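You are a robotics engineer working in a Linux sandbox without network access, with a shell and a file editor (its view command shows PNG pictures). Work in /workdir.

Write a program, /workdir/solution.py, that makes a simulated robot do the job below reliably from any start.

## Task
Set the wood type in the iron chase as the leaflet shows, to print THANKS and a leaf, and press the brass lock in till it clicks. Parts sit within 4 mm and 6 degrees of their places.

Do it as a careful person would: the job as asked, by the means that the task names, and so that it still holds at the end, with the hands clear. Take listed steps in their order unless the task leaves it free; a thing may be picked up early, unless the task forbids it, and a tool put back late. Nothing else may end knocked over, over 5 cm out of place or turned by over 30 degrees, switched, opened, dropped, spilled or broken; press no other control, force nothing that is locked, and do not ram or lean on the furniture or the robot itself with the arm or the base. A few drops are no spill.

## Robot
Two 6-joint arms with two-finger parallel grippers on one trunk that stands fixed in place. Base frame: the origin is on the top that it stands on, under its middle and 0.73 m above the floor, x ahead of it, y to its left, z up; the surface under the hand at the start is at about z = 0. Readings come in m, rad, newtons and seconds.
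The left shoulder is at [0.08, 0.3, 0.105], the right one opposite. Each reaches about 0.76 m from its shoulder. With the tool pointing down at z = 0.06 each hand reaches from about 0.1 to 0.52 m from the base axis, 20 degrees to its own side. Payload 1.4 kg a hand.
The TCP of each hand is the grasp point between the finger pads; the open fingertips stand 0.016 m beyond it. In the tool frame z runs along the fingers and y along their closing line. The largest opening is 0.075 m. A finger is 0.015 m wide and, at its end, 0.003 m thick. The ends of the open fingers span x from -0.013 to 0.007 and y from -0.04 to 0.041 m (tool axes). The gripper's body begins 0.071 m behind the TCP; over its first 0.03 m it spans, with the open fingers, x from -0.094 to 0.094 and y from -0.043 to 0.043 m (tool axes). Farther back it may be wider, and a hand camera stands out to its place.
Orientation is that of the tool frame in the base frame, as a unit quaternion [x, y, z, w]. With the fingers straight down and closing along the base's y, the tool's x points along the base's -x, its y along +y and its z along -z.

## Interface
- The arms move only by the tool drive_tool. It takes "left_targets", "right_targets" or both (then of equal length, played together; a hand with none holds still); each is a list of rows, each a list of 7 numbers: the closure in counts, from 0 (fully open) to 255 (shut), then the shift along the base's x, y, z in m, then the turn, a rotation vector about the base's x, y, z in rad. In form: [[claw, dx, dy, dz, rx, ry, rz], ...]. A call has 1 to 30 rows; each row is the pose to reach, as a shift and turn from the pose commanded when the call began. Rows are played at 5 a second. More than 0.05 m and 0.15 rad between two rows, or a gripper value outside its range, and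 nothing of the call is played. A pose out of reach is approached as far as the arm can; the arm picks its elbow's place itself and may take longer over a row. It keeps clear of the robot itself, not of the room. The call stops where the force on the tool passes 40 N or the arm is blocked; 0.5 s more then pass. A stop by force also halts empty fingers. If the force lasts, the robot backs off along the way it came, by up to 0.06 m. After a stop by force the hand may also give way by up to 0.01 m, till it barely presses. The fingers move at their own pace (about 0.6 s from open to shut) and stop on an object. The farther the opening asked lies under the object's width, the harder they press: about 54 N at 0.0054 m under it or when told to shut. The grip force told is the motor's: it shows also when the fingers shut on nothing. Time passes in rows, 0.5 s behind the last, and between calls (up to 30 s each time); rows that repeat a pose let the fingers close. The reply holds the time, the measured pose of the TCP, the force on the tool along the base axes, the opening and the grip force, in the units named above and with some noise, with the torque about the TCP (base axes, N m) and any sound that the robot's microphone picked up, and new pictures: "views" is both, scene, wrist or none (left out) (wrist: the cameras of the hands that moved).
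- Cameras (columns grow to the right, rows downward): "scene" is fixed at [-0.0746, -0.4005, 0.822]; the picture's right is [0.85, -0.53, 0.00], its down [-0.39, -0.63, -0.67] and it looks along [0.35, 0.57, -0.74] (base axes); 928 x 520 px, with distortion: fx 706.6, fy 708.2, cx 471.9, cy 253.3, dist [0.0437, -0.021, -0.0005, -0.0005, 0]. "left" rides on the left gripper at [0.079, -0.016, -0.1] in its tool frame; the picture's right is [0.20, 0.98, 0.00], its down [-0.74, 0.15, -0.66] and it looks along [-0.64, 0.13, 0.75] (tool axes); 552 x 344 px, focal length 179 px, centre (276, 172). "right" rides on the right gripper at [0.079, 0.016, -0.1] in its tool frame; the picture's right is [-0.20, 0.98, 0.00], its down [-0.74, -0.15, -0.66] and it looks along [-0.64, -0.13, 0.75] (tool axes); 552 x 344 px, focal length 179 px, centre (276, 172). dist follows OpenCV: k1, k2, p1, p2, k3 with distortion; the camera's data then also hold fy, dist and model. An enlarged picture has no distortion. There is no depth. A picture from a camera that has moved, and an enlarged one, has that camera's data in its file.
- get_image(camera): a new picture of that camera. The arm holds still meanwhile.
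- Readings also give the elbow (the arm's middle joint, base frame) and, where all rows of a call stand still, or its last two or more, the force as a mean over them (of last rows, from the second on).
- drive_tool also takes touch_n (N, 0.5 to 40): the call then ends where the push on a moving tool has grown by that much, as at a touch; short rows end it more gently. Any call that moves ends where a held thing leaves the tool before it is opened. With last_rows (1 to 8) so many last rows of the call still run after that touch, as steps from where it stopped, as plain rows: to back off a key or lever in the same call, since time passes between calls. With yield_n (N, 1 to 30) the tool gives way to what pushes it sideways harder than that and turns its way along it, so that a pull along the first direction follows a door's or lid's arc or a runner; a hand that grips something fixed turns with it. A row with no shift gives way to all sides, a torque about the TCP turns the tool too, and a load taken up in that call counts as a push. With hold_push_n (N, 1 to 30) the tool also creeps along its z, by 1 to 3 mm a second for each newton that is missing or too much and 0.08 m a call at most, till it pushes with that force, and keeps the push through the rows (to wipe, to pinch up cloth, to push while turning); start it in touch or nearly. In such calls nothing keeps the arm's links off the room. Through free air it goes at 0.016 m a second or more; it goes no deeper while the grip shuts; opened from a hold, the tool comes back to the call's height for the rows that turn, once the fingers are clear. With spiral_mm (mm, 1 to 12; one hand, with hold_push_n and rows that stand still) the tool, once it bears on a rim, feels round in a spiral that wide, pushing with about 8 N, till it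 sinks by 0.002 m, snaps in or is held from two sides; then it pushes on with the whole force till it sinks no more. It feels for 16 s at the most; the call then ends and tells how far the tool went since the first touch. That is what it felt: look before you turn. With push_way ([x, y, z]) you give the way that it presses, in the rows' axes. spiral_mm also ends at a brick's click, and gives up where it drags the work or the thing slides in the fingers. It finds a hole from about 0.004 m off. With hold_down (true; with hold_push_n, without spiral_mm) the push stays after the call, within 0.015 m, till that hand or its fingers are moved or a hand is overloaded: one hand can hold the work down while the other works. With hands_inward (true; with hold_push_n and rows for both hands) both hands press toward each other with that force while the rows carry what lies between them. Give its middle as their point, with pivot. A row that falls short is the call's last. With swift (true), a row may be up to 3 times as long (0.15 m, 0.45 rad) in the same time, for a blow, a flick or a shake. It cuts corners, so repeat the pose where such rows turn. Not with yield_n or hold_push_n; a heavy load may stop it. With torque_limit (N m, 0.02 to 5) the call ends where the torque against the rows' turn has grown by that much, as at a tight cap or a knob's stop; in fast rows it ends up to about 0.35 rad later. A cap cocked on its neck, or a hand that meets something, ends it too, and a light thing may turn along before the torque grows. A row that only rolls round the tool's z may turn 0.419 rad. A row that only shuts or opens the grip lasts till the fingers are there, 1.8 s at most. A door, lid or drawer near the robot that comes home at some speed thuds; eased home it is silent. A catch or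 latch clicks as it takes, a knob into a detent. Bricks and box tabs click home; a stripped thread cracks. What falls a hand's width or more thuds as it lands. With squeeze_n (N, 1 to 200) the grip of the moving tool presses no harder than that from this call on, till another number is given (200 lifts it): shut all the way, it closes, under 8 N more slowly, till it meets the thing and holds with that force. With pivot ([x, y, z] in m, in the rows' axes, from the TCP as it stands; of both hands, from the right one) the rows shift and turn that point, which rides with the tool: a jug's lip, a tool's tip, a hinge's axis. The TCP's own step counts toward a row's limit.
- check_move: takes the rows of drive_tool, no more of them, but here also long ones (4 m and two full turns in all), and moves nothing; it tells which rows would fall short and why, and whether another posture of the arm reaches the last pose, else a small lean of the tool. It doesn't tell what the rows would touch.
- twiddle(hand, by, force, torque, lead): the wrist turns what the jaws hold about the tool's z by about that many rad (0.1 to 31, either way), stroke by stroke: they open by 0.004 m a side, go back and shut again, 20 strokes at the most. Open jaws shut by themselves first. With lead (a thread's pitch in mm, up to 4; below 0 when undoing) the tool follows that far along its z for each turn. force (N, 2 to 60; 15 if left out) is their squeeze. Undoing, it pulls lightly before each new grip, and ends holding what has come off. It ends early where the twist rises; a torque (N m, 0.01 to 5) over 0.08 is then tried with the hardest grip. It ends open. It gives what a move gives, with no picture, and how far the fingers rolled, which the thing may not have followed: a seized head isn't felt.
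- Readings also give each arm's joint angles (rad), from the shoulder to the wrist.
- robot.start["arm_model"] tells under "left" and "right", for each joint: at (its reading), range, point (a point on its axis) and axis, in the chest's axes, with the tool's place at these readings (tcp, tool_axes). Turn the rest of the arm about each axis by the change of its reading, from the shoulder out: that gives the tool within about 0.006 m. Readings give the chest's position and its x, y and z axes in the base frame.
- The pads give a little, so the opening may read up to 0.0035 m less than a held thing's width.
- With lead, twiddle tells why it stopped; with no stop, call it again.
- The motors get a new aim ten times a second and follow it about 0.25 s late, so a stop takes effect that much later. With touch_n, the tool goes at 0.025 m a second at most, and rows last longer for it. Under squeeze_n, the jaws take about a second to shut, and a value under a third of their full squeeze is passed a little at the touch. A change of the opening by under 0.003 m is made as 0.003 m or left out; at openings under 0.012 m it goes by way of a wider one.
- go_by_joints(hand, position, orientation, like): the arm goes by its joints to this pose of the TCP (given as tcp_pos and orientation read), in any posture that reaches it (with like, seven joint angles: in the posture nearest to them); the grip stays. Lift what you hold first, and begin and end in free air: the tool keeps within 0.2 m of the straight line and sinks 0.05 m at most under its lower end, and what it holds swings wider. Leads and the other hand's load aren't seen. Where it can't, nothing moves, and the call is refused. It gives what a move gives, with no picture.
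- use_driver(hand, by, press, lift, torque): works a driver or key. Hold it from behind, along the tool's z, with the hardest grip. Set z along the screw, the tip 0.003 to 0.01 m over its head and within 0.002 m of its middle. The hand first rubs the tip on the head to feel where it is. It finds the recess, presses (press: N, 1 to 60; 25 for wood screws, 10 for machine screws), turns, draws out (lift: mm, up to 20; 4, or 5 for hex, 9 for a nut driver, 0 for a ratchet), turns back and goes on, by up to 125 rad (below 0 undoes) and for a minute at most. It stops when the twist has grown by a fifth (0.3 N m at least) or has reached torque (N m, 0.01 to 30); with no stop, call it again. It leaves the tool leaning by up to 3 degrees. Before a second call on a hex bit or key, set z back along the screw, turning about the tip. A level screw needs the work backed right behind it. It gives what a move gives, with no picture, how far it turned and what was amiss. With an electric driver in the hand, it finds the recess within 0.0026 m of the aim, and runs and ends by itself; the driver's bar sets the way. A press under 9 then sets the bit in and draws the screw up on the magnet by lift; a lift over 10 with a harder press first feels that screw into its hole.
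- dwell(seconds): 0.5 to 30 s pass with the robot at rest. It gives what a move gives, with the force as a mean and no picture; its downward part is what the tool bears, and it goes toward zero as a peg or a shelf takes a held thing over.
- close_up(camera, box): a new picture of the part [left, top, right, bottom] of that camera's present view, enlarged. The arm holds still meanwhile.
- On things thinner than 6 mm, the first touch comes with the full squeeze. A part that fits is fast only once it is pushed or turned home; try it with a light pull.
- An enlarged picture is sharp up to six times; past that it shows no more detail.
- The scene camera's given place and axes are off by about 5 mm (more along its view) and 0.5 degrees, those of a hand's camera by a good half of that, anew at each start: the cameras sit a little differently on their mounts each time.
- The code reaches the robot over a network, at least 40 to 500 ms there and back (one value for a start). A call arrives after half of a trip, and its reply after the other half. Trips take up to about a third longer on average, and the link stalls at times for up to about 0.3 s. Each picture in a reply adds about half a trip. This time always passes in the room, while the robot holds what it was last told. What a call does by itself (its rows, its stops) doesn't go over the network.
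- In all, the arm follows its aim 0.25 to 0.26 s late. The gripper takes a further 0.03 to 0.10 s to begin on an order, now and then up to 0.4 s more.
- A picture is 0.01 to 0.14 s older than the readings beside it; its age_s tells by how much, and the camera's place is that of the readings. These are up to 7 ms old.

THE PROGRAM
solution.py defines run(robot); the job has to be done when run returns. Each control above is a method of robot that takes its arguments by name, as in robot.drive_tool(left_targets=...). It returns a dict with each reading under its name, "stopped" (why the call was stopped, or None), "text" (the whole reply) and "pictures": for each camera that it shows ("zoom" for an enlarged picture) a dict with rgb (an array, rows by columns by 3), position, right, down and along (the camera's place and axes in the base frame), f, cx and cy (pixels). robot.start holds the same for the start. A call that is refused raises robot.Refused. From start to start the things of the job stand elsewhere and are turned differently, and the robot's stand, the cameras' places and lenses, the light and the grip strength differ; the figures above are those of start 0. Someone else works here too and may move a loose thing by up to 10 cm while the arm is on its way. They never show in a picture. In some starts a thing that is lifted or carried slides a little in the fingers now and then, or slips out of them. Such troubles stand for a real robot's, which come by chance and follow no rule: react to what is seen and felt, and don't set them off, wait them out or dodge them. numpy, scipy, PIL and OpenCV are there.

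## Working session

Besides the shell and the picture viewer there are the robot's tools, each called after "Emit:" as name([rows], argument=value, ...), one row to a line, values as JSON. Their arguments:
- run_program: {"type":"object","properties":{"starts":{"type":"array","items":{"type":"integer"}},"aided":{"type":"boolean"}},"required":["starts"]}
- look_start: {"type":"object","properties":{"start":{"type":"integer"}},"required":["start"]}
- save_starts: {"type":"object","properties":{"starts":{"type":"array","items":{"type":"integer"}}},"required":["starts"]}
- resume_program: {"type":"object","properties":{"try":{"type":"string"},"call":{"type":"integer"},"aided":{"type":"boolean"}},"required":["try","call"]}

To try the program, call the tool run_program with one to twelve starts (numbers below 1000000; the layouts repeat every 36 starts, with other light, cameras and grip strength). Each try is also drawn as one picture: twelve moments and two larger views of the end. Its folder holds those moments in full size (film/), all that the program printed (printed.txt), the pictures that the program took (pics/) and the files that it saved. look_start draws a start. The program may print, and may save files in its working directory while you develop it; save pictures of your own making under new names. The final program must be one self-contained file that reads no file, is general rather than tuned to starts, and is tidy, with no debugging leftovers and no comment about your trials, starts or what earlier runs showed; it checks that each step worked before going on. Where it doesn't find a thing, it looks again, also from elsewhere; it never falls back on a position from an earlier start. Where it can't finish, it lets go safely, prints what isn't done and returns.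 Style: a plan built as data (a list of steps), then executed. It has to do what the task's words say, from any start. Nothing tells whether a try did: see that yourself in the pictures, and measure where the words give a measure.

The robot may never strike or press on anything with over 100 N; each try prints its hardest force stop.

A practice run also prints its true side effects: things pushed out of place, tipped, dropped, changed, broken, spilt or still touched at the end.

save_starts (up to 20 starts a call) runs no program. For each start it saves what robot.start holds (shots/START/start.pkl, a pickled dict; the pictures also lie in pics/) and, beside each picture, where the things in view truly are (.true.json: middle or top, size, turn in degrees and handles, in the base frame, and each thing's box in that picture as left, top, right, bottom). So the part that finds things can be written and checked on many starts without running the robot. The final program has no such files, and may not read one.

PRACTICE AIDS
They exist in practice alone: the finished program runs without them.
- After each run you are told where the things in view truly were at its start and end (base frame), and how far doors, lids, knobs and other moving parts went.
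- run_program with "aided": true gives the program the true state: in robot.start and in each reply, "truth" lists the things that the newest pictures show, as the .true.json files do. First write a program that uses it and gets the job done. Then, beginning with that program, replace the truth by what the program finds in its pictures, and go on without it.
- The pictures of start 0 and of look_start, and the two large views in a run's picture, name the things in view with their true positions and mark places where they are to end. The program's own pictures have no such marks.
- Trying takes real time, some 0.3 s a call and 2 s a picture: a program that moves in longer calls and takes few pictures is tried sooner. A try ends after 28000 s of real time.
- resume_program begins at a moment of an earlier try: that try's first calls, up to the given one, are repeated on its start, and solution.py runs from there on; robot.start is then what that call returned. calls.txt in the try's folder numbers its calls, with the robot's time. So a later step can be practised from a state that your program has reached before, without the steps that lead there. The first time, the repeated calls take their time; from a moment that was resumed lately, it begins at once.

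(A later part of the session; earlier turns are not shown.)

```bash
cd /workdir; cat src/p1.py src/p3.py
```

```text
"""Set wood type in the iron chase as the leaflet shows, and press the brass lock home.

The arms' readings are off by several degrees, so every grasp and every insertion is steered by
the hand cameras: models of the parts are fitted to the pictures, and each fit also teaches the
hand where it truly is.  Lengths are in metres, poses are 4 x 4 matrices in the base frame.
"""
import itertools
from dataclasses import dataclass

import cv2
import numpy as np
from scipy.ndimage import maximum_filter
from scipy.spatial.transform import Rotation

MM = 1e-3
DEG = np.pi / 180

# The job: each step is (action, part).  The row is built from the chase's far end to its pin.
PLAN = [
    ("survey", None),
    ("set", "leaf"), ("set", "S"), ("set", "K"),
    ("set", "N"), ("set", "A"),
    ("set", "H"), ("set", "T"),
    ("inspect", None),
    ("lock", "lock"),
    ("inspect", None),
]


# ---------------------------------------------------------------------------------------------
# Poses
# ---------------------------------------------------------------------------------------------

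def frame(rotation=np.eye(3), position=(0, 0, 0)):
    pose = np.eye(4)
    pose[:3, :3], pose[:3, 3] = rotation, position
    return pose


def rotation(vector):
    return cv2.Rodrigues(np.asarray(vector, float))[0]


def turn(x=0.0, y=0.0, z=0.0):
    return frame(rotation((x, y, z)))


def shift(x=0.0, y=0.0, z=0.0):
    return frame(position=(x, y, z))


def inverse(pose):
    return frame(pose[:3, :3].T, -pose[:3, :3].T @ pose[:3, 3])


def carry(pose, points):
    return np.asarray(points) @ pose[:3, :3].T + pose[:3, 3]


def moved(pose, twist):
    """The pose turned about its own origin by twist[:3] and shifted by twist[3:] (base axes)."""
    return frame(rotation(twist[:3]) @ pose[:3, :3], pose[:3, 3] + twist[3:])


def twist_between(start, goal):
    spin = goal[:3, :3] @ start[:3, :3].T
    axis = (spin - spin.T)[[2, 0, 1], [1, 2, 0]] / 2
    sine, cosine = np.sqrt(axis @ axis), (np.trace(spin) - 1) / 2
    if cosine < -0.99:
        axis = Rotation.from_matrix(spin).as_rotvec()
    elif sine > 1e-9:
        axis *= np.arctan2(sine, cosine) / sine
    return np.concatenate([axis, goal[:3, 3] - start[:3, 3]])


def straight(start, goal, step):
    """Poses from just after `start` to `goal`, at most `step` apart."""
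    twist = twist_between(start, goal)
    count = int(max(np.linalg.norm(twist[3:]) / step, np.linalg.norm(twist[:3]) / 0.1)) + 1
    return [moved(start, twist * (i + 1) / count) for i in range(count)]


def cross(a, b):
    return np.array([a[1] * b[2] - a[2] * b[1], a[2] * b[0] - a[0] * b[2], a[0] * b[1] - a[1] * b[0]])


def lever(offset):
    """Turns a twist about one point into the same twist about the point `offset` from it."""
    matrix = np.eye(6)
    matrix[3:, :3] = np.cross(np.eye(3), offset).T
    return matrix


def spread(angles, lengths):
    """The covariance of a twist with these standard deviations."""
    return np.diag(np.r_[np.broadcast_to(angles, 3), np.broadcast_to(lengths, 3)] ** 2)


def in_base_axes(covariance, pose):
    axes = np.kron(np.eye(2), pose[:3, :3])
    return axes @ covariance @ axes.T


def wrap(angle):
    return (angle + np.pi) % (2 * np.pi) - np.pi


def yaw_of(pose):
    return np.arctan2(pose[1, 0], pose[0, 0])


def tilt_of(pose):
    return np.arccos(np.clip(pose[2, 2], -1, 1))


def levelled(pose, height=0.0):
    return shift(*pose[:2, 3], height) @ turn(z=yaw_of(pose))


def raised(pose, height):
    return shift(z=height) @ pose


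def apart(a, b):
    """The level distance between two poses."""
    return np.linalg.norm(a[:2, 3] - b[:2, 3])


def grid(*axes):
    return np.stack(np.meshgrid(*axes, indexing="ij"), -1).reshape(-1, len(axes))


def millimetres(text):
    return np.array([[float(n) for n in point.split(",")] for point in text.split()]) * MM


# ---------------------------------------------------------------------------------------------
# Models of the things
# ---------------------------------------------------------------------------------------------

GREY, IRON, IRON_TOP, INK, WOOD = range(5)
LIGHTNESS = np.array([1.0, 0.0, 0.2, 0.15, 0.75])

DEPTH = 32 * MM             # every part, across the chase
TYPE_HIGH = 23.3 * MM
FLOOR = 12 * MM             # the pocket's floor and rim above the table
RIM = 23 * MM
POCKET = np.array([95.6, 16.85]) * MM
FRAME = np.array([110.3, 32.1]) * MM
BED = np.array([113, 36]) * MM
PIN = np.array([84.15, 0, 24]) * MM

LEAFLET_HALF_WIDTH, LEAFLET_SLANT, LEAFLET_LEAN = 0.21, 0.305, 30 * DEG
# The wood-coloured drawings on the leaflet: left, right, bottom, top on its face.
LEAFLET_PRINT = millimetres("""-65,-182,55,75 166,143,50,86 84,-28,68,88 126,112,116,138
    82,25,184,214 -126,-171,183,217 -23,-72,183,217 -138,-152,248,270 -178,-192,248,270
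    -77,-90,248,270 -36,-52,248,270""")


class Shape:
    """A rigid thing made of boxes, perhaps with a raised glyph (clockwise outlines) on top."""

    def __init__(self, boxes, glyph=(), spacing=1 * MM):
        self.boxes = [(np.array(low), np.array(high), stuff) for low, high, stuff in boxes]
        self.low = np.min([box[0] for box in self.boxes], axis=0)
        self.high = np.max([box[1] for box in self.boxes], axis=0)
        self.corners = grid(*zip(self.low, self.high))
        self.glyph = glyph
        lines = []
        for low, high, _ in self.boxes:
            corners = grid(*zip(low, high))
            lines += [(corners[i], corners[i + bit])
                      for i in range(8) for bit in (1, 2, 4) if not i & bit]
        self.points, self.tangents, self.lines = self.sample(lines, spacing)
        if glyph:
            lines = [(np.r_[a, 0], np.r_[b, 0])
                     for ring in glyph for a, b in zip(ring, np.roll(ring, -1, axis=0))]
            self.glyph_points, self.glyph_tangents, self.glyph_lines = self.sample(lines, 0.8 * spacing)
            self.stencil = np.zeros((400, 400), np.uint8)
            cv2.fillPoly(self.stencil, [np.int32(ring / (0.1 * MM) + 200) for ring in glyph], 1)

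    @staticmethod
    def sample(lines, spacing):
        points, tangents, numbers = [], [], []
        for number, (a, b) in enumerate(lines):
            length = np.linalg.norm(b - a)
            count = max(1, int(length / spacing))
            points += [a + (b - a) * (i + 0.5) / count for i in range(count)]
            tangents += [(b - a) / length] * count
            numbers += [number] * count
        return np.array(points), np.array(tangents), np.array(numbers)

    def outline(self, eye):
        """Points, directions and numbers of the edges that may show from `eye` (shape's frame)."""
        if not self.glyph or eye[2] < 2 * TYPE_HIGH:
            return self.points, self.tangents, self.lines
        points, tangents = self.glyph_points.copy(), self.glyph_tangents
        facing = np.cross(tangents, eye - points)[:, 2] > 0
        points[:, 2] = np.where(facing, self.high[2], TYPE_HIGH)
        return (np.vstack([self.points, points]), np.vstack([self.tangents, tangents]),
                np.r_[self.lines, self.glyph_lines + len(self.lines)])

    def cast(self, eye, rays):
        """How far along each ray the shape is met, and what it is made of there."""
        depth, stuff = np.full(len(rays), np.inf), np.full(len(rays), GREY)
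        rays = np.where(np.abs(rays) < 1e-9, 1e-9, rays)
        for low, high, material in self.boxes:
            a, b = (low - eye) / rays, (high - eye) / rays
            entries = np.minimum(a, b)
            enter, leave = entries.max(1), np.maximum(a, b).min(1)
            hit = (enter < leave) & (enter > 0) & (enter < depth)
            depth[hit], stuff[hit] = enter[hit], material
            if material == IRON:
                stuff[hit & (entries.argmax(1) == 2)] = IRON_TOP
        for height in np.linspace(self.high[2] + 1e-6, TYPE_HIGH, 5) if self.glyph else ():
            along = (height - eye[2]) / rays[:, 2]
            cell = np.clip((eye[:2] + rays[:, :2] * along[:, None]) / (0.1 * MM) + 200, 0, 399)
            inked = self.stencil[cell[:, 1].astype(int), cell[:, 0].astype(int)] > 0
            hit = inked & (along > 0) & (along < depth)
            depth[hit], stuff[hit] = along[hit], INK
        return depth, stuff


class Part(Shape):
    """A block.  Its origin is the middle of its foot; x runs along the row, y up the glyph."""

    def __init__(self, name, width, height, symmetric, *outlines):
        self.name, self.width, self.height = name, width * MM, height * MM
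        self.symmetric = symmetric
        half = np.array([self.width, DEPTH]) / 2
        super().__init__([((*-half, 0), (*half, self.height), WOOD)],
                         [millimetres(text) for text in outlines])

    def likenesses(self, pose):
        """The poses in which the part looks as it does in this one."""
        return [pose, pose @ turn(z=np.pi)] if self.symmetric else [pose]

    def nearest(self, pose, other):
        """That likeness of `pose` which is turned least from `other`."""
        return max(self.likenesses(pose), key=lambda like: (like[:3, :3] * other[:3, :3]).sum())


PARTS = {part.name: part for part in [
    Part("leaf", 30, 21, False,
         """-6.7,13.8 -5.6,12.1 -4.6,11.2 -3.2,11 -1.6,7 0.8,11 2.8,11.1 3.9,11.9 6.4,12 6.8,6.9
         5.6,4.5 5.9,2.4 11.8,1.4 10.8,-1.6 11.4,-4.4 7.4,-6.1 8,-9.4 8.9,-10.6 4.8,-11.6
         1.8,-10.5 0.4,-10.4 -0.6,-13.1 -2,-10.8 -2.3,-9 -3.5,-9.1 -2.3,-13.6 -3.4,-13.8
         -4.5,-10.2 -5,-7.2 -8.6,-7.6 -10,-2.2 -12.4,1.8 -12.2,2.7 -10.6,2.8 -10.6,6.2
         -11.6,9.8 -9.6,9"""),
    Part("S", 20, 21, True,
         """0.2,12.75 2.8,12.25 5.5,10.8 7.4,8.4 8.1,6 8.05,3.7 6.8,0.9 5,-0.85 2.75,-1.95
         -1.3,-2.6 -2.9,-3.6 -3.55,-5.2 -2.8,-6.9 -1.4,-7.7 0,-8 2.2,-7.35 3.6,-5.5 7.7,-7.55
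         6.6,-9.6 4.75,-11.3 2.45,-12.35 -0.2,-12.75 -2.8,-12.25 -5.5,-10.8 -7.4,-8.4 -8.1,-6
         -8.05,-3.7 -6.8,-0.9 -5,0.85 -2.75,1.95 1.3,2.6 2.9,3.6 3.55,5.2 2.8,6.9 1.4,7.7 0,8
         -2.2,7.35 -3.6,5.5 -7.7,7.55 -6.6,9.6 -4.75,11.3 -2.45,12.35"""),
    Part("K", 22, 21, False,
         """-9,12.6 -3,12.6 4.5,3.2 4.5,12.6 9.3,12.6 9.3,-12.6 4.5,-12.6 4.5,-4.7 2.2,-1.7
         -3.7,-12.6 -9.1,-12.6 -1,2.4"""),
    Part("N", 24, 21, True,
         """-10.1,12.6 -5.4,12.6 -5.4,-4.3 5,12.6 10.1,12.6 10.1,-12.6 5.4,-12.6 5.4,4.3
         -5,-12.6 -10.1,-12.6"""),
    Part("A", 26, 21, False,
         "-3.3,12.7 3.3,12.7 11.25,-12.6 6.25,-12.6 4.55,-7.2 -4.55,-7.2 -6.25,-12.6 -11.25,-12.6",
         "0,7.5 -3.1,-2.5 3.1,-2.5"),
    Part("H", 23, 21, True,
         """-9.6,12.6 -4.95,12.6 -4.95,2.35 4.95,2.35 4.95,12.6 9.6,12.6 9.6,-12.6 4.95,-12.6
         4.95,-2.35 -4.95,-2.35 -4.95,-12.6 -9.6,-12.6"""),
    Part("T", 21, 21, False,
         "-8.65,12.6 8.65,12.6 8.65,8.25 2.35,8.25 2.35,-12.6 -2.35,-12.6 -2.35,8.25 -8.65,8.25"),
    Part("lock", 22, 22.5, True),
]}

# The chase's origin is the middle of its foot; x runs along the pocket toward the pin.
CHASE = Shape([
    ((*-BED, 0), (*BED, FLOOR - 2 * MM), IRON),
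    ((*-BED, FLOOR - 2 * MM), (*BED, FLOOR), GREY),
    ((-FRAME[0], POCKET[1], FLOOR), (FRAME[0], FRAME[1], RIM), IRON),
    ((-FRAME[0], -FRAME[1], FLOOR), (FRAME[0], -POCKET[1], RIM), IRON),
    ((-FRAME[0], -POCKET[1], FLOOR), (-POCKET[0], POCKET[1], RIM), IRON),
    ((POCKET[0], -POCKET[1], FLOOR), (FRAME[0], POCKET[1], RIM), IRON),
], spacing=1.6 * MM)

# The left hand's fingers as its camera sees them (tool frame, fingers shut), for the finger at
# -y and the one at +y.  The first TIP_POINTS points outline the tip.  The right hand mirrors it.
FINGER_OUTLINES = {
    -1: millimetres("""3.3,2.1,3 7,0.1,13.5 7.9,-1.4,13.5 7.3,-2.5,13.5 3.8,-8.6,-8
        7,-25,-54 11,-23,-66 -20,-30,-75 -45,2,-57 -3.7,3.2,-16"""),
    1: millimetres("""-3.6,0.2,14 6.8,0.1,14 7.4,1.6,14 7.1,3.1,14 5.8,8.7,-8
        15,21,-56 10,27,-72 -20,25,-80 -44,2,-45 -10.2,0.2,7.7"""),
}
TIP_POINTS = 5
PALM = millimetres("-30,-70,-62 -30,70,-62 -30,70,-200 -30,-70,-200")
TIP = 16 * MM               # the fingertips beyond the TCP
WIDEST = 75 * MM

# Balls (x, y, z, radius; tool frame) that cover the left hand and its shut +y finger.
HAND_BALLS = millimetres("""85,-17,-107,18 55,-11,-112,10 20,-5,-115,12 -44,0,-120,32 -44,0,-160,32
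    -80,0,-100,18 -15,33,-82,15 -15,-33,-82,15 -78,33,-82,16 -78,-33,-82,16""")
FINGER_BALLS = millimetres("""4,1,12,4 -2,1,12,4 3,3,3,6 -6,3,2,6 1,6,-10,9 -12,6,-12,9
    0,10,-32,13 -24,10,-38,13 2,14,-58,14 -38,16,-62,16 -68,14,-66,14""")
# The same for the robot's mast and the feet of its arms (base frame).
ROBOT_BALLS = millimetres("""0,0,10,60 0,0,70,50 -10,0,130,40 -30,0,190,35 -50,0,250,35
    60,300,30,45 70,300,100,52 60,-300,30,45 70,-300,100,52""")


# ---------------------------------------------------------------------------------------------
# The cameras and the arms
# ---------------------------------------------------------------------------------------------

DOWN = turn(y=np.pi)        # fingers straight down, the camera on the robot's side
JOINTS = [0, 1, 3, 4, 5, 6]
STILL = np.zeros(6)

# How well a thing's pose is known beforehand, in its own axes.
FIXED = spread(0.05 * DEG, 0.05 * MM)
STANDING = spread((0.1 * DEG, 0.1 * DEG, 9), (9, 9, 0.1 * MM))


class Trouble(Exception):
    """A step did not work; the message tells what was seen or felt."""


def heading(tool):
    """Splits a tool's orientation into a turn about the vertical and a lean (a rotation vector)."""
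    axis = cross((0, 0, -1), tool[:3, 2])
    lean = axis * np.arccos(np.clip(-tool[2, 2], -1, 1)) / max(np.linalg.norm(axis), 1e-9)
    return yaw_of(turn(*-lean) @ tool @ inverse(DOWN)), lean


def tool_pose(position, yaw, lean=(0, 0, 0)):
    return shift(*position) @ turn(*lean) @ turn(z=yaw) @ DOWN


class Eye:
    """A camera whose given place errs; a Kalman filter learns the error from things it sees."""

    registered = False          # whether it has seen the chase

    def uncertainty(self, point):
        rows = self.sensitivity(point)
        return rows @ self.doubt @ rows.T

    def learn(self, view, found, truth, slack=FIXED):
        """Takes in that a thing fitted as `found` in the view is at `truth`, give or take `slack`.
        The view is corrected too; returns the thing's pose as seen after that."""
        seen = inverse(view.pose) @ found.pose
        noise = 2 * np.linalg.inv(found.information + np.linalg.inv(spread(0.3, 0.1)))
        swing = lever(found.pose[:3, 3] - found.middle)
        noise += in_base_axes(slack, truth) + swing @ spread((0.4 * DEG, 0.4 * DEG, 0), 0) @ swing.T
        rows = self.sensitivity(found.pose[:3, 3])
        gain = self.doubt @ rows.T @ np.linalg.inv(rows @ self.doubt @ rows.T + noise)
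        before = self.error
        for _ in range(3):
            miss = twist_between(self.camera @ seen, truth) + rows @ (self.error - before)
            self.error = before + gain @ miss
        self.doubt = self.doubt - gain @ rows @ self.doubt
        view.pose = self.camera
        return self.camera @ seen


class Scene(Eye):
    """The fixed camera."""

    def __init__(self, robot):
        self.robot, self.picture = robot, robot.start["pictures"]["scene"]
        self.given, self.gains = camera_pose(self.picture), white_balance(self.picture["rgb"])
        self.error, self.doubt = np.zeros(6), spread(0.6 * DEG, 8 * MM)

    @property
    def camera(self):
        return moved(self.given, self.error)

    def sensitivity(self, point):
        return lever(point - self.given[:3, 3])

    def look(self, points=None):
        box = Lens(self.picture, self.camera).box_around(points)
        picture = self.robot.close_up(camera="scene", box=box)["pictures"]["zoom"]
        return View(picture, self.camera, self.gains)


class Arm:
    """The kinematics of one arm."""

    def __init__(self, model, chest):
        self.zero = np.array(model["at"])[JOINTS]
        self.limits = np.array(model["range"])[JOINTS]
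        self.points = np.array(model["point"])[JOINTS] + chest
        self.axes = np.array(model["axis"])[JOINTS]
        self.axes /= np.linalg.norm(self.axes, axis=1, keepdims=True)
        axes = Rotation.from_matrix(np.array(model["tool_axes"]).T).as_matrix()
        self.tool = frame(axes, np.array(model["tcp"]) + chest)
        self.wrist = carry(inverse(self.tool), self.points[-1])
        self.base = self.points[0] * [1, 1, 0]

    def forward(self, angles):
        """The tool's pose, its Jacobian and the joints' places."""
        spin, origin, points, axes = np.eye(3), np.zeros(3), np.empty((6, 3)), np.empty((6, 3))
        for i, angle in enumerate(angles - self.zero):
            points[i], axes[i] = spin @ self.points[i] + origin, spin @ self.axes[i]
            spin = spin @ rotation(self.axes[i] * angle)
            origin = points[i] - spin @ self.points[i]
        tool = frame(spin, origin) @ self.tool
        return tool, np.vstack([axes.T, cross(axes.T, (tool[:3, 3] - points).T)]), points

    def bearing(self, point):
        return np.arctan2(point[1] - self.base[1], point[0] - self.base[0])

    def roll(self, tool):
        """How far the tool is turned about the vertical from facing away from the arm's foot."""
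        return wrap(heading(tool)[0] - self.bearing(carry(tool, self.wrist)))

    def solve(self, tool):
        """Joint angles (elbow up, limits not applied) for a tool pose, or None."""
        angles = np.array([self.bearing(carry(tool, self.wrist)) * self.axes[0, 2], 0.3, 1.7, 1.1,
                           np.pi / 2, self.roll(tool) * self.axes[5, 2]])
        for _ in range(14):
            pose, jacobian, _ = self.forward(angles)
            error = twist_between(pose, tool)
            if np.abs(error).max() < 2e-5:
                return angles
            step = np.linalg.solve(jacobian.T @ jacobian + 1e-6 * np.eye(6), jacobian.T @ error)
            angles = angles + step * min(1, 0.5 / np.abs(step).max())
        return None


class Hand(Eye):
    """One arm with its gripper and its camera.

    The error of its readings has three shares: offsets of the six joints, a shift of the arm's
    foot, and a twist of the tool that fades and is renewed as the arm moves.
    """

    PLAY = spread(0.6 * DEG, 2 * MM)

    def __init__(self, robot, side):
        start = robot.start
        self.robot, self.side, self.mirror = robot, side, 1 if side == "left" else -1
        self.arm = Arm(start["arm_model"][side], np.array(start["chest position"]))
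        self.claw, self.clicked = 0, False
        self.load, self.held = None, None       # the part in the fingers, its pose in the tool frame
        self.read(start)
        self.command = self.reading
        self.picture = start["pictures"][side]
        self.gains = white_balance(self.picture["rgb"])
        self.mount = inverse(self.reading) @ camera_pose(self.picture)
        self.calibrated = self.oriented = False
        self.error = np.zeros(14)
        self.doubt = np.diag(np.r_[np.array([1, 1.5, 1.5, 2.5, 2.5, 2]) * DEG, [12 * MM] * 2,
                                   np.sqrt(np.diag(self.PLAY))] ** 2)

    # -- where the hand is --

    def read(self, reply):
        orientation = Rotation.from_quat(reply[f"{self.side}_orientation"])
        self.reading = frame(orientation.as_matrix(), reply[f"{self.side}_tcp_pos"])
        self.angles = np.array(reply[f"{self.side}_joint angles"])[JOINTS]
        self.opening = reply[f"{self.side}_opening"]
        self.clicked |= "click" in reply["text"].lower()

    def extra(self):
        return self.error[8:] + np.r_[0, 0, 0, self.error[6:8], 0]

    @property
    def pose(self):
        """The best estimate of the tool's true pose."""
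        told, true = (self.arm.forward(self.angles + offset)[0] for offset in (0, self.error[:6]))
        return moved(self.reading, twist_between(told, true) + self.extra())

    @property
    def camera(self):
        return self.pose @ self.mount

    def bodies(self):
        """The load, if there is one, as (shape, pose)."""
        return [(self.load, self.pose @ self.held)] if self.load else []

    def sensitivity(self, point):
        """How the error's shares move a point that rides with the tool."""
        tool, jacobian, _ = self.arm.forward(self.angles + self.error[:6])
        offset = point - tool[:3, 3] - self.extra()[3:]
        return lever(offset) @ np.c_[jacobian, np.eye(6)[:, 3:5], np.eye(6)]

    def angles_for(self, pose):
        """The joint readings at which the tool would truly have this pose, or None."""
        angles = self.arm.solve(moved(pose, -self.extra()))
        return None if angles is None else angles - self.error[:6]

    def leeway(self, angles):
        """How far the nearest joint is from its limit, or the elbow from stretching out."""
        room = np.minimum(angles - self.arm.limits[:, 0], self.arm.limits[:, 1] - angles)
        return min(room.min(), 0.5 * (angles[2] - 0.69))

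    def balls(self, pose, opening, angles):
        """Balls (x, y, z, radius) that cover the fingers, the hand and wrist, and the upper arm."""
        finger = FINGER_BALLS + [0, opening / 2, 0, 0]
        fingers, hand = (np.c_[carry(pose, local[:, :3]), local[:, 3]] for local in (
            np.vstack([finger, finger * [1, -1, 1, 1]]), HAND_BALLS * [1, self.mirror, 1, 1]))
        _, jacobian, joints = self.arm.forward(angles + self.error[:6])
        _, shoulder, elbow, wrist, knuckle, _ = joints + self.extra()[3:]
        forearm = np.c_[[wrist, knuckle + 0.022 * jacobian[:3, 4]], [0.04] * 2]
        return fingers, np.vstack([hand, forearm]), np.c_[np.linspace(shoulder, elbow, 6), [0.03] * 6]

    def polar(self, pose):
        """A pose as bearing, reach and height from the arm's foot, roll, and lean (three numbers)."""
        bearing = self.arm.bearing(pose[:3, 3])
        yaw, lean = heading(turn(z=-bearing) @ pose)
        return np.r_[bearing, np.linalg.norm(pose[:2, 3] - self.arm.base[:2]), pose[2, 3], yaw, lean]

    def from_polar(self, bearing, reach, height, roll=0.0, *lean):
        local = tool_pose((reach, 0, height), roll, lean or (0, 0, 0))
        return shift(*self.arm.base) @ turn(z=bearing) @ local

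    # -- moving --

    def drive(self, twists, rest=2, **options):
        """Plays twists from the commanded pose and rests at the last."""
        rows = [[self.claw, *map(float, twist[3:]), *map(float, twist[:3])]
                for twist in [*twists, *[twists[-1]] * rest]]
        before = self.reading
        reply = self.robot.drive_tool(**{f"{self.side}_targets": rows}, **options)
        self.read(reply)
        self.command = self.reading if reply["stopped"] else moved(self.command, twists[-1])
        step = twist_between(before, self.reading)
        keep = np.exp(-(np.linalg.norm(step[3:]) + 0.05 * np.linalg.norm(step[:3])) / 0.3)
        fade = np.r_[np.ones(8), np.full(6, keep)]
        self.error = self.error * fade
        self.doubt = self.doubt * np.outer(fade, fade)
        self.doubt[8:, 8:] += self.PLAY * (1 - keep ** 2) + spread(0.05 * DEG, 0.3 * MM)
        if reply["stopped"] and not options:
            raise Trouble(f"the {self.side} arm {reply['stopped']}")

    def follow(self, poses):
        """Moves through true poses, one to a row."""
        here, origin, readings = self.arm.forward(self.angles_for(self.pose))[0], self.reading, []
        for pose in poses:
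            angles = self.angles_for(pose)
            if angles is None:
                raise Trouble(f"the {self.side} arm can't reach {np.round(pose[:3, 3], 3)}")
            readings.append(moved(origin, twist_between(here, self.arm.forward(angles)[0])))
        while readings:
            rows, readings = readings[:20], readings[20:]
            self.drive([twist_between(origin, row) for row in rows], rest=0 if readings else 2)
            origin = rows[-1]

    def line(self, goal, step=12 * MM):
        """Moves straight to a nearby pose, or leans gently on what is in the way."""
        self.follow(straight(self.pose, goal, step))
        if np.linalg.norm(twist_between(self.reading, self.command)[3:]) > 30 * MM:
            self.relax()
            raise Trouble(f"something holds the {self.side} hand back")

    def relax(self):
        """Stops leaning on things: the command comes back to where the hand is."""
        self.drive([twist_between(self.command, pose)
                    for pose in straight(self.command, self.reading, 15 * MM)], rest=1)

    def settle(self, goal, tolerance=1.5 * MM, tries=3):
        """Moves to a nearby pose and makes up for what the joints' friction keeps back."""
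        for _ in range(tries):
            self.line(goal)
            miss = twist_between(self.pose, goal)
            if np.linalg.norm(miss[3:]) < tolerance and np.linalg.norm(miss[:3]) < 1 * DEG:
                return

    def grip(self, opening):
        claw = int(round(255 * (1 - opening / WIDEST)))
        if claw != self.claw:
            self.claw = claw
            self.drive([STILL], rest=2)

    # -- looking --

    def look(self, points=None):
        """A view of these points of the room (None: the whole field), with the fingers masked."""
        tool = self.pose
        box = Lens(self.picture, tool @ self.mount).box_around(points)
        picture = self.robot.close_up(camera=self.side, box=box)["pictures"]["zoom"]
        view = View(picture, tool @ self.mount, self.gains)
        margin = view.f * (0.012 if self.calibrated else 0.05)
        for side in (-1, 1):
            view.hide(carry(tool, finger_outline(self.mirror, side, self.opening)), margin)
        view.hide(carry(tool, PALM), margin)
        return view

    def calibrate(self):
        """Finds the camera's true place on the hand from the wide open fingertips."""
        if not self.calibrated:
            self.grip(WIDEST)
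            tips = [finger_outline(self.mirror, side, 0.095)[:TIP_POINTS] for side in (-1, 1)]
            view = self.look(carry(self.pose, np.vstack(tips)))
            view.pose = self.mount
            offset = camera_offset(view, self.mirror, WIDEST)
            if offset is not None and np.linalg.norm(offset) < 16 * MM:
                self.mount, self.calibrated = shift(*offset) @ self.mount, True
```

```bash
cd /workdir; cat src/p5.py
```

```text
# ---------------------------------------------------------------------------------------------
# The job
# ---------------------------------------------------------------------------------------------

LOOK_HIGH = 0.11
# Where a hand looks about from: bearing (outward positive), reach and roll.
LOOKOUTS = [(0, 0.2, 0), (-35, 0.24, -20), (25, 0.2, 30), (-25, 0.26, -95), (15, 0.24, 95),
            (-50, 0.3, -70), (0, 0.3, 0), (50, 0.2, 70), (-40, 0.36, 20)]
SEEN, SURE = 0.5, 0.7       # scores from which a sighting counts, and needs no second look
IN_FINGERS = spread((0.7 * DEG, 2.5 * DEG, 0.7 * DEG), (2 * MM, 0.5 * MM, 2 * MM))
SLID = spread((1 * DEG, 7 * DEG, 1 * DEG), (3 * MM, 0.5 * MM, 3 * MM))
IN_POCKET = spread((0.5 * DEG, 0.5 * DEG, 1.5 * DEG), (1.2 * MM, 0.7 * MM, 0.5 * MM))


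def cube(point, half):
    return point + grid([-half, half], [-half, half], [-15 * MM, 15 * MM])


def locate(view, shape, guess, covariance, others=()):
    """Fits a shape near a guess: straight away if it is close, else after a search."""
    found = fit([view], shape, guess, 4 * covariance, others)
    if found.support < 0.85:
        start = search(view, shape, guess, covariance, others)
        found = max(found, fit([view], shape, start, 4 * covariance, others), key=lambda f: f.support)
    return found


class Job:
    def __init__(self, robot):
        self.scene, self.hands = Scene(robot), [Hand(robot, "left"), Hand(robot, "right")]
        self.room = Room(self.hands)
        self.busy = None            # the hand that is away from its resting place
        self.evidence = {}          # how well the leaflet and the walls have shown so far

    # -- moving about --

    def lift(self, hand, pose=None):
        """A pose raised, if need be, till the fingertips and the load clear all on the table."""
        pose = hand.pose if pose is None else pose
        points = carry(hand.held, hand.load.corners) if hand.load else [(0, 0, TIP)]
        return raised(pose, max(0, TRAVEL - carry(pose, points)[:, 2].min()))

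    def travel(self, hand, goal):
        """Takes a hand over everything to a pose, or to travelling height above it."""
        if self.busy not in (None, hand):
            self.rest(self.busy)
        self.busy, start, goal = hand, self.lift(hand), self.lift(hand, goal)
        if start[2, 3] > hand.pose[2, 3] + 4 * MM:
            hand.settle(start, tolerance=6 * MM)
        hand.follow(self.room.route(hand, self.lift(hand), goal))
        if np.linalg.norm(twist_between(hand.pose, goal)[3:]) > 6 * MM:
            hand.settle(goal, tolerance=6 * MM, tries=2)
        hand.command = hand.reading

    def rest(self, hand):
        self.travel(hand, hand.from_polar(0, 0.2, LOOK_HIGH))
        self.busy = None

    def lookouts(self):
        """Takes the hands from one lookout to the next, and yields each hand when it is there."""
        hands = self.hands
        if self.room.chase is not None:
            hands = sorted(hands, key=lambda hand: np.linalg.norm(hand.arm.base - self.room.chase[:3, 3]))
        for rounds in (LOOKOUTS[:5], LOOKOUTS[5:]):
            for hand in hands:
                for bearing, reach, roll in rounds:
                    pose = hand.from_polar(bearing * DEG * hand.mirror, reach, LOOK_HIGH,
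                                           roll * DEG * hand.mirror)
                    known = self.room.leaflet is not None or reach < 0.25
                    if known and self.room.strain(hand, pose, WIDEST) < ALLOWED:
                        if self.room.leaflet is not None:
                            self.register(hand)
                        self.travel(hand, pose)
                        hand.calibrate()
                        yield hand

    # -- finding things --

    def survey(self, _):
        """Finds the chase, the leaflet, the walls and the parts."""
        for hand in self.hands:
            hand.line(hand.from_polar(0, 0.2, LOOK_HIGH), step=30 * MM)
            hand.calibrate()
        for eye in itertools.chain([self.scene], self.lookouts()):
            self.study(eye, eye.look())
            if self.room.chase is not None and self.room.leaflet is not None:
                break
        if self.room.chase is None:
            raise Trouble("the chase was not seen from anywhere")
        self.register(min(self.hands, key=lambda hand: np.linalg.norm(hand.arm.base - self.room.chase[:3, 3])))
        self.search(self.room.unset())

    def study(self, eye, view):
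        """Looks for the things that stay put in a wide view."""
        room = self.room
        if room.chase is None or not eye.registered:
            found = find_chase(view, (0.6 if eye is self.scene else 3) * DEG)
            if found and room.chase is None:
                room.chase = levelled(eye.learn(view, found, levelled(found.pose), STANDING))
                eye.registered = True
                eye.learn(view, fit([view], CHASE, room.chase, spread(1 * DEG, 3 * MM)), room.chase)
            elif found and apart(found.pose, room.chase) < 0.08:
                flipped = found.pose[:3, 0] @ room.chase[:3, 0] < 0
                eye.learn(view, found, room.chase @ turn(z=np.pi * flipped))
                eye.registered = True
        if room.chase is None or not eye.registered:
            return
        if self.evidence.get("leaflet", 0) < 0.2:
            foot, score = find_leaflet(view)
            if score > self.evidence.get("leaflet", 0.14):
                room.leaflet, self.evidence["leaflet"] = foot, score
        for side in (-1, 1):
            distance, depth = find_wall(view, room.chase, side)
            wall = room.chase @ turn(z=np.pi * (side < 0)) @ shift(x=distance + 10 * MM)
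            key = round(wall[1, 0])
            if wall[:3, 3] @ wall[:3, 0] > 0.43 and depth > self.evidence.get(key, 0.06):
                room.walls[key], self.evidence[key] = wall, depth

    def register(self, hand):
        """Has a hand look at the chase from close by, to learn how its own readings err."""
        if hand.oriented:
            return
        hand.oriented, room = True, self.room
        across = yaw_of(room.chase) + np.pi / 2
        facing = hand.arm.bearing(room.chase[:3, 3])
        poses = [tool_pose(room.chase[:3, 3] + turn(z=way)[:3, :3] @ (-back, 0, LOOK_HIGH), yaw)
                 for back in (0.05, 0.09, 0.14, 0.2, 0.27, 0.35, 0.45)
                 for way, yaw in ((across, across), (facing, facing))]
        for pose in [pose for pose in poses if room.strain(hand, pose, WIDEST) < 0.5][:3]:
            self.travel(hand, pose)
            hand.calibrate()
            hand.registered = False
            self.study(hand, hand.look())
            if hand.registered:
                view = hand.look(carry(room.chase, CHASE.corners * 1.15))
                if self.sight_chase(hand, view) and not room.seated:
                    self.find_pin(view)
                return

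    def sight_chase(self, eye, view):
        chase = self.room.chase
        others = self.room.bodies()[1:] + eye.bodies()
        found = locate(view, CHASE, chase, eye.uncertainty(chase[:3, 3]) + spread(0.1 * DEG, 0.3 * MM), others)
        good = found.support > 0.6 and found.count > 40
        if good:
            eye.learn(view, found, chase)
        return good

    def find_pin(self, view):
        """Turns the chase's frame round if the brass pin shows at its other end."""
        patch = plane(*[np.arange(-3, 3.1, 0.5) * MM] * 2, 0).reshape(-1, 3) + PIN
        here, there = (view.at(view.wood * view.clear, view.project(carry(pose, patch))).mean()
                       for pose in (self.room.chase, self.room.chase @ turn(z=np.pi)))
        if there > here + 0.2:
            self.room.chase = self.room.chase @ turn(z=np.pi)

    def identify(self, eye, view, spot, reach=12):
        """Which part lies near a spot, and how; None if none does."""
        best = None
        sightings = recognise(view, spot, self.room.unset(), reach)
        for seen in [seen for seen in sightings[:3] if seen.score > max(0.3, sightings[0].score - 0.15)]:
            covariance = spread((0.3 * DEG, 0.3 * DEG, 4 * DEG), (2 * MM, 2 * MM, 0.5 * MM))
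            swing = eye.uncertainty(seen.pose[:3, 3])
            ray = (seen.pose[:3, 3] - view.eye) / view.eye[2]
            covariance[:2, :2] += swing[:2, :2]
            covariance[3:, 3:] += swing[5, 5] * np.outer(ray, ray)
            found = locate(view, seen.part, seen.pose, covariance, self.room.around(seen.pose))
            score = (seen.score + found.support) / 2
            if found.count > 25 and score > (best.score if best else SEEN):
                best = Sighting(seen.part, found.pose, score, found)
        return best

    def scan(self, eye):
        """Looks closely at everything of a part's colour that an eye sees and that isn't known."""
        room, view = self.room, eye.look()
        self.study(eye, view)
        if not eye.registered:
            return
        if room.leaflet is not None:
            half = LEAFLET_HALF_WIDTH
            view.hide(carry(leaflet_face(room.leaflet), [(-half, 0, 0), (half, 0, 0),
                                                         (half, LEAFLET_SLANT, 0), (-half, LEAFLET_SLANT, 0)]))
        zoom = None
        for spot in [spot for spot in wood_spots(view) if room.on_table(spot)][:14]:
            known = [*room.seated.values()] + [seen.pose for seen in room.loose if self.sure(seen)]
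            if any(apart(pose, shift(*spot)) < 25 * MM for pose in known):
                continue
            if zoom is None or not zoom.inside(zoom.project(cube(spot, 25 * MM))).all():
                zoom = eye.look(cube(spot, 40 * MM))
            seen = self.identify(eye, zoom, spot)
            if seen:
                ray = seen.pose[:3, 3] - zoom.eye
                seen.pose = levelled(shift(*(-ray * seen.pose[2, 3] / ray[2])) @ seen.pose)
                if all(old.score < seen.score + 0.1 for old in room.loose
                       if apart(old.pose, seen.pose) < 22 * MM):
                    room.note(seen)

    def sure(self, seen):
        return seen.score > SURE and seen is self.room.where(seen.part)

    def search(self, parts):
        """Looks from one place after another till all these parts have been seen."""
        def missing():
            return [part for part in parts if not self.room.where(part)]

        if missing() and self.busy:
            self.scan(self.busy)
        if missing():
            self.scan(self.scene)
        if missing():
            for number, hand in enumerate(self.lookouts()):
                self.scan(hand)
                if missing() and number % 2:
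                    self.scan(self.scene)
                if not missing():
                    break
        return not missing()

    def sight(self, hand, part, pose, reach):
        """Looks again at a loose part from close by; returns its pose, or raises if it is gone."""
        view = hand.look(cube(pose[:3, 3] + [0, 0, 12 * MM], 20 * MM + reach * MM))
        seen = self.identify(hand, view, pose[:3, 3], reach)
        self.room.forget(pose)
        if seen:
            seen.pose = levelled(hand.learn(view, seen.fit, levelled(seen.pose), STANDING))
            seen.pose = seen.part.nearest(seen.pose, pose)
            self.room.note(seen)
        if not seen or seen.part is not part:
            raise Trouble(f"the {part.name} is no longer at {np.round(pose[:2, 3], 3)}")
        return seen.pose

    # -- taking and leaving --

    def take(self, grasp, part, pose):
        """Comes down on a part by sight, grips it and lifts it."""
        hand, opening = grasp.hand, grasp.span(part) + 2 * GRIP_GAP
        self.register(hand)
        self.travel(hand, pose @ grasp.tool)
        hand.calibrate()
        hand.grip(opening)
        pose = self.sight(hand, part, pose, 22)
        if self.room.taking(grasp, part, pose, 2 * ALLOWED) == np.inf:
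            raise Trouble(f"the {part.name} lies otherwise than it seemed")
        if apart(hand.pose, pose @ grasp.tool) > 10 * MM:
            self.travel(hand, pose @ grasp.tool)
            pose = self.sight(hand, part, pose, 8)
        for height in (22 * MM, 22 * MM, 22 * MM):
            hand.settle(raised(pose @ grasp.tool, height), tries=2)
            pose = self.sight(hand, part, pose, 8)
            miss = twist_between(hand.pose, pose @ grasp.tool)
            if np.linalg.norm(miss[3:5]) < 3 * MM and np.linalg.norm(miss[:3]) < 3 * DEG:
                break
        else:
            raise Trouble(f"the hand would not come over the {part.name}")
        hand.settle(pose @ grasp.tool, tries=2)
        view = hand.look(cube(pose[:3, 3] + [0, 0, 12 * MM], 24 * MM))
        found = locate(view, part, pose, spread(1 * DEG, 1.5 * MM), self.room.around(pose))
        if found.support < 0.5:
            raise Trouble(f"the {part.name} is not between the fingers")
        pose = levelled(hand.learn(view, found, levelled(found.pose), STANDING))
        miss = twist_between(hand.pose, pose @ grasp.tool)
        if np.linalg.norm(miss[3:]) > 7 * MM:
            raise Trouble(f"the fingers did not get down beside the {part.name}")
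        if np.linalg.norm(miss[3:]) > 1.8 * MM:
            hand.settle(pose @ grasp.tool, tries=2)
        held = inverse(hand.pose) @ pose
        hand.grip(0)
        if abs(hand.opening + 1.5 * MM - grasp.span(part)) > 3.5 * MM:
            raise Trouble(f"the fingers closed to {hand.opening:.3f} m on the {part.name}")
        squared = twist_between(held, inverse(grasp.tool))
        hand.load, hand.held = part, moved(held, squared * [1, 0, 1, 0, 1, 0])
        self.room.forget(pose)
        hand.settle(self.lift(hand), tolerance=6 * MM)
        self.watch(hand, chase=False)

    def watch(self, hand, chase=True):
        """Measures how the load sits in the fingers, and where it is against the chase."""
        part, room = hand.load, self.room
        if hand.opening < min(part.width, DEPTH) - 6 * MM:
            raise Trouble(f"the {part.name} has slipped out of the fingers")
        pose = hand.pose @ hand.held
        points = carry(pose, part.corners * [1.3, 1.3, 1.15])
        if chase:
            along = carry(inverse(room.chase), pose[:3, 3])[0] + np.array([-48, 34]) * MM
            points = np.vstack([points, carry(room.chase, grid(along, [-38 * MM, 38 * MM], [FLOOR, RIM]))])
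        view = hand.look(points)
        if chase:
            self.sight_row(hand, view)
        tool = hand.pose
        pose = tool @ hand.held
        others = room.around(pose)
        found = fit([view], part, pose, in_base_axes(IN_FINGERS / (100 if chase else 1), tool), others)
        if found.support < 0.75:
            slid = locate(view, part, pose, in_base_axes(SLID, tool), others)
            found = slid if slid.support > found.support + 0.12 else found
        if found.support < 0.4:
            raise Trouble(f"the {part.name} does not show in the fingers as it should")
        hand.held = inverse(tool) @ found.pose
        return found.pose

    def sight_row(self, hand, view):
        """Learns where a hand is from the chase and from the last type set in it."""
        room = self.room
        self.sight_chase(hand, view)
        for age, (name, place) in enumerate(list(room.seated.items())[:-3:-1]):
            covariance = hand.uncertainty(place[:3, 3]) + in_base_axes(IN_POCKET, place)
            found = locate(view, PARTS[name], place, covariance, room.around(place) + hand.bodies())
            if found.support > 0.7 and found.count > 40:
                slack = spread((0.5 * DEG, 0.5 * DEG, 3 * DEG), ((0.2 + age) * MM, 2 * MM, 0.3 * MM))
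                hand.learn(view, found, place, slack)
                return

    def release(self, hand, gap=GRIP_GAP):
        """Opens the fingers and draws them up and away from the part."""
        hand.relax()
        hand.grip(hand.opening + 2 * gap)
        hand.load = None
        hand.settle(self.lift(hand), tolerance=6 * MM)

    def leave(self, hand, place):
        """Stands the load on the table."""
        part = hand.load
        self.travel(hand, place @ inverse(hand.held))
        self.watch(hand, chase=False)
        hand.line(raised(place, 8 * MM) @ inverse(hand.held))
        hand.line(raised(hand.pose, -(hand.pose @ hand.held)[2, 3] - 10 * MM), step=3 * MM)
        pose = levelled(hand.pose @ hand.held)
        self.release(hand)
        self.room.note(Sighting(part, pose, 1.0))

    # -- setting --

    def miss(self, pose, goal):
        """The twist from a pose to a goal, in the chase's axes."""
        return (twist_between(pose, goal).reshape(2, 3) @ self.room.chase[:3, :3]).ravel()

    def nudge(self, hand, twist, step=3 * MM):
        """Moves the load by a twist in the chase's axes."""
        twist = (np.reshape(twist, (2, 3)) @ self.room.chase[:3, :3].T).ravel()
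        hand.line(moved(hand.pose @ hand.held, twist) @ inverse(hand.held), step)

    def line_up(self, hand, goal, along):
        """Brings the load by sight, in ever smaller steps down, to just above a place in the pocket,
        and within `along` of it along the row.  Returns its pose."""
        pose = self.watch(hand)
        for number, height in enumerate(np.array([18, 11, 7, 5, 4, 4, 4, 4]) * MM):
            miss = self.miss(pose, raised(goal, RIM - FLOOR + height))
            small = np.array([1.2 * DEG, 1.2 * DEG, 0.7 * DEG, along / 2, 0.2 * MM, 0])
            if number:
                miss = np.where(np.abs(miss) < small, 0, miss) * [1, 1, 1, 0.85, 0.85, 1]
                miss[5] = min(miss[5], 0) if miss[5] < 2.5 * MM else miss[5]
            self.nudge(hand, miss, step=6 * MM)
            pose = self.watch(hand)
            miss = np.abs(self.miss(pose, goal))
            if (miss[4] + miss[2] * hand.load.width / 2 < 0.6 * MM and miss[3] < along
                    and miss[:2].max() < 2 * DEG and pose[2, 3] < RIM + 7.5 * MM):
                break
        return pose

    def sink(self, hand, goal, along):
        """Lowers the load into the pocket; returns its pose, or None if it stays on the rim."""
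        pose = self.line_up(hand, goal, along)
        self.nudge(hand, self.miss(pose, raised(goal, RIM - FLOOR - 5 * MM)) * [0, 0, 0, 0, 0.7, 1], 2 * MM)
        for _ in range(4):
            pose = self.watch(hand)
            if pose[2, 3] < RIM - 2.5 * MM:
                return pose
            miss = self.miss(pose, goal)
            self.nudge(hand, np.r_[0, 0, miss[2], miss[3] * (abs(miss[3]) > along / 2), 1.3 * miss[4], -2 * MM], 1 * MM)
        hand.relax()
        self.nudge(hand, (0, 0, 0, 0, 0, 12 * MM))
        return None

    def insert(self, hand, slot):
        """Sets the load in the pocket a little off the row, slides it up to the row, and lets go."""
        part, room = hand.load, self.room
        locking = part.name == "lock"
        spare = PIN[0] - 3 * MM - carry(inverse(room.chase), slot[:3, 3])[0] - part.width / 2
        gap = -0.2 * MM if locking else min(9 * MM, spare / 2)
        entry = shift(*room.chase[:3, 0] * gap) @ slot
        self.travel(hand, entry @ inverse(hand.held))
        self.sight_row(hand, hand.look())
        for _ in range(4):
            pose = self.sink(hand, entry, 0.5 * MM if locking else gap / 2.5)
            if pose is not None:
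                break
        else:
            raise Trouble(f"the {part.name} stays on the chase's rim")
        if not locking:
            self.nudge(hand, (0, 0, 0, 0, 0, min(0, FLOOR + 5 * MM - pose[2, 3])))
            self.nudge(hand, (0, 0, 0, self.miss(pose, slot)[3] - 10 * MM, 0, 0), 2 * MM)
            self.watch(hand)
            hand.relax()
        self.nudge(hand, (0, 0, 0, 0, 0, FLOOR - 4 * MM - (hand.pose @ hand.held)[2, 3]))
        self.watch(hand)
        self.release(hand, 6 * MM)
        room.seated[part.name] = slot
        self.check(hand, list(room.seated)[-2:])

    def check(self, hand, names):
        """Measures parts in the chase; returns for each its twist to where it should be."""
        room, misses = self.room, {}
        self.sight_chase(hand, hand.look())
        points = [cube(room.seated[name][:3, 3] + [0, 0, 10 * MM], 40 * MM) for name in names]
        view = hand.look(np.vstack(points))
        self.sight_chase(hand, view)
        for name in names:
            pose = room.seated[name]
            covariance = in_base_axes(spread(2 * DEG, (2 * MM, 0.7 * MM, 2 * MM)), pose)
            found = locate(view, PARTS[name], pose, covariance, room.around(pose))
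            slot = PARTS[name].nearest(room.slot(PARTS[name]), pose)
            misses[name] = self.miss(found.pose, slot), found.support
            if found.support > 0.7:
                room.seated[name] = levelled(found.pose, FLOOR)
        return misses

    def set(self, name):
        """Brings a part from wherever it lies into its place in the chase."""
        part, room = PARTS[name], self.room
        for _ in range(8):
            try:
                if not self.search([part]):
                    break
                pose = room.where(part).pose
                grasp, stopover = room.plan(part, pose)
                self.take(grasp, part, pose)
                if stopover is None:
                    return self.insert(grasp.hand, room.setting(grasp, part, np.inf)[1])
                self.leave(grasp.hand, stopover)
            except Trouble as trouble:
                print(f"{name}: {trouble}")
                self.recover()
        raise Trouble(f"the {name} could not be set")

    def recover(self):
        hand = self.busy
        if hand is None:
            return
        if hand.load and hand.opening > 12 * MM:
            raise Trouble("holding")
        hand.load = None
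        hand.relax()
        if hand.claw == 255:
            hand.grip(min(WIDEST, max(hand.opening, DEPTH) + 2 * GRIP_GAP))
        hand.settle(self.lift(hand), tolerance=6 * MM)

    def inspect(self, _):
        pass

    def lock(self, name):
        self.set(name)


def run(robot):
    job = Job(robot)
    for number, (action, name) in enumerate(PLAN):
        try:
            getattr(job, action)(name)
        except Trouble as trouble:
            print(f"Stopped: {trouble}. Not done:", *(f"{a} {n or ''};" for a, n in PLAN[number:]))
            return
    job.rest(job.busy)
```

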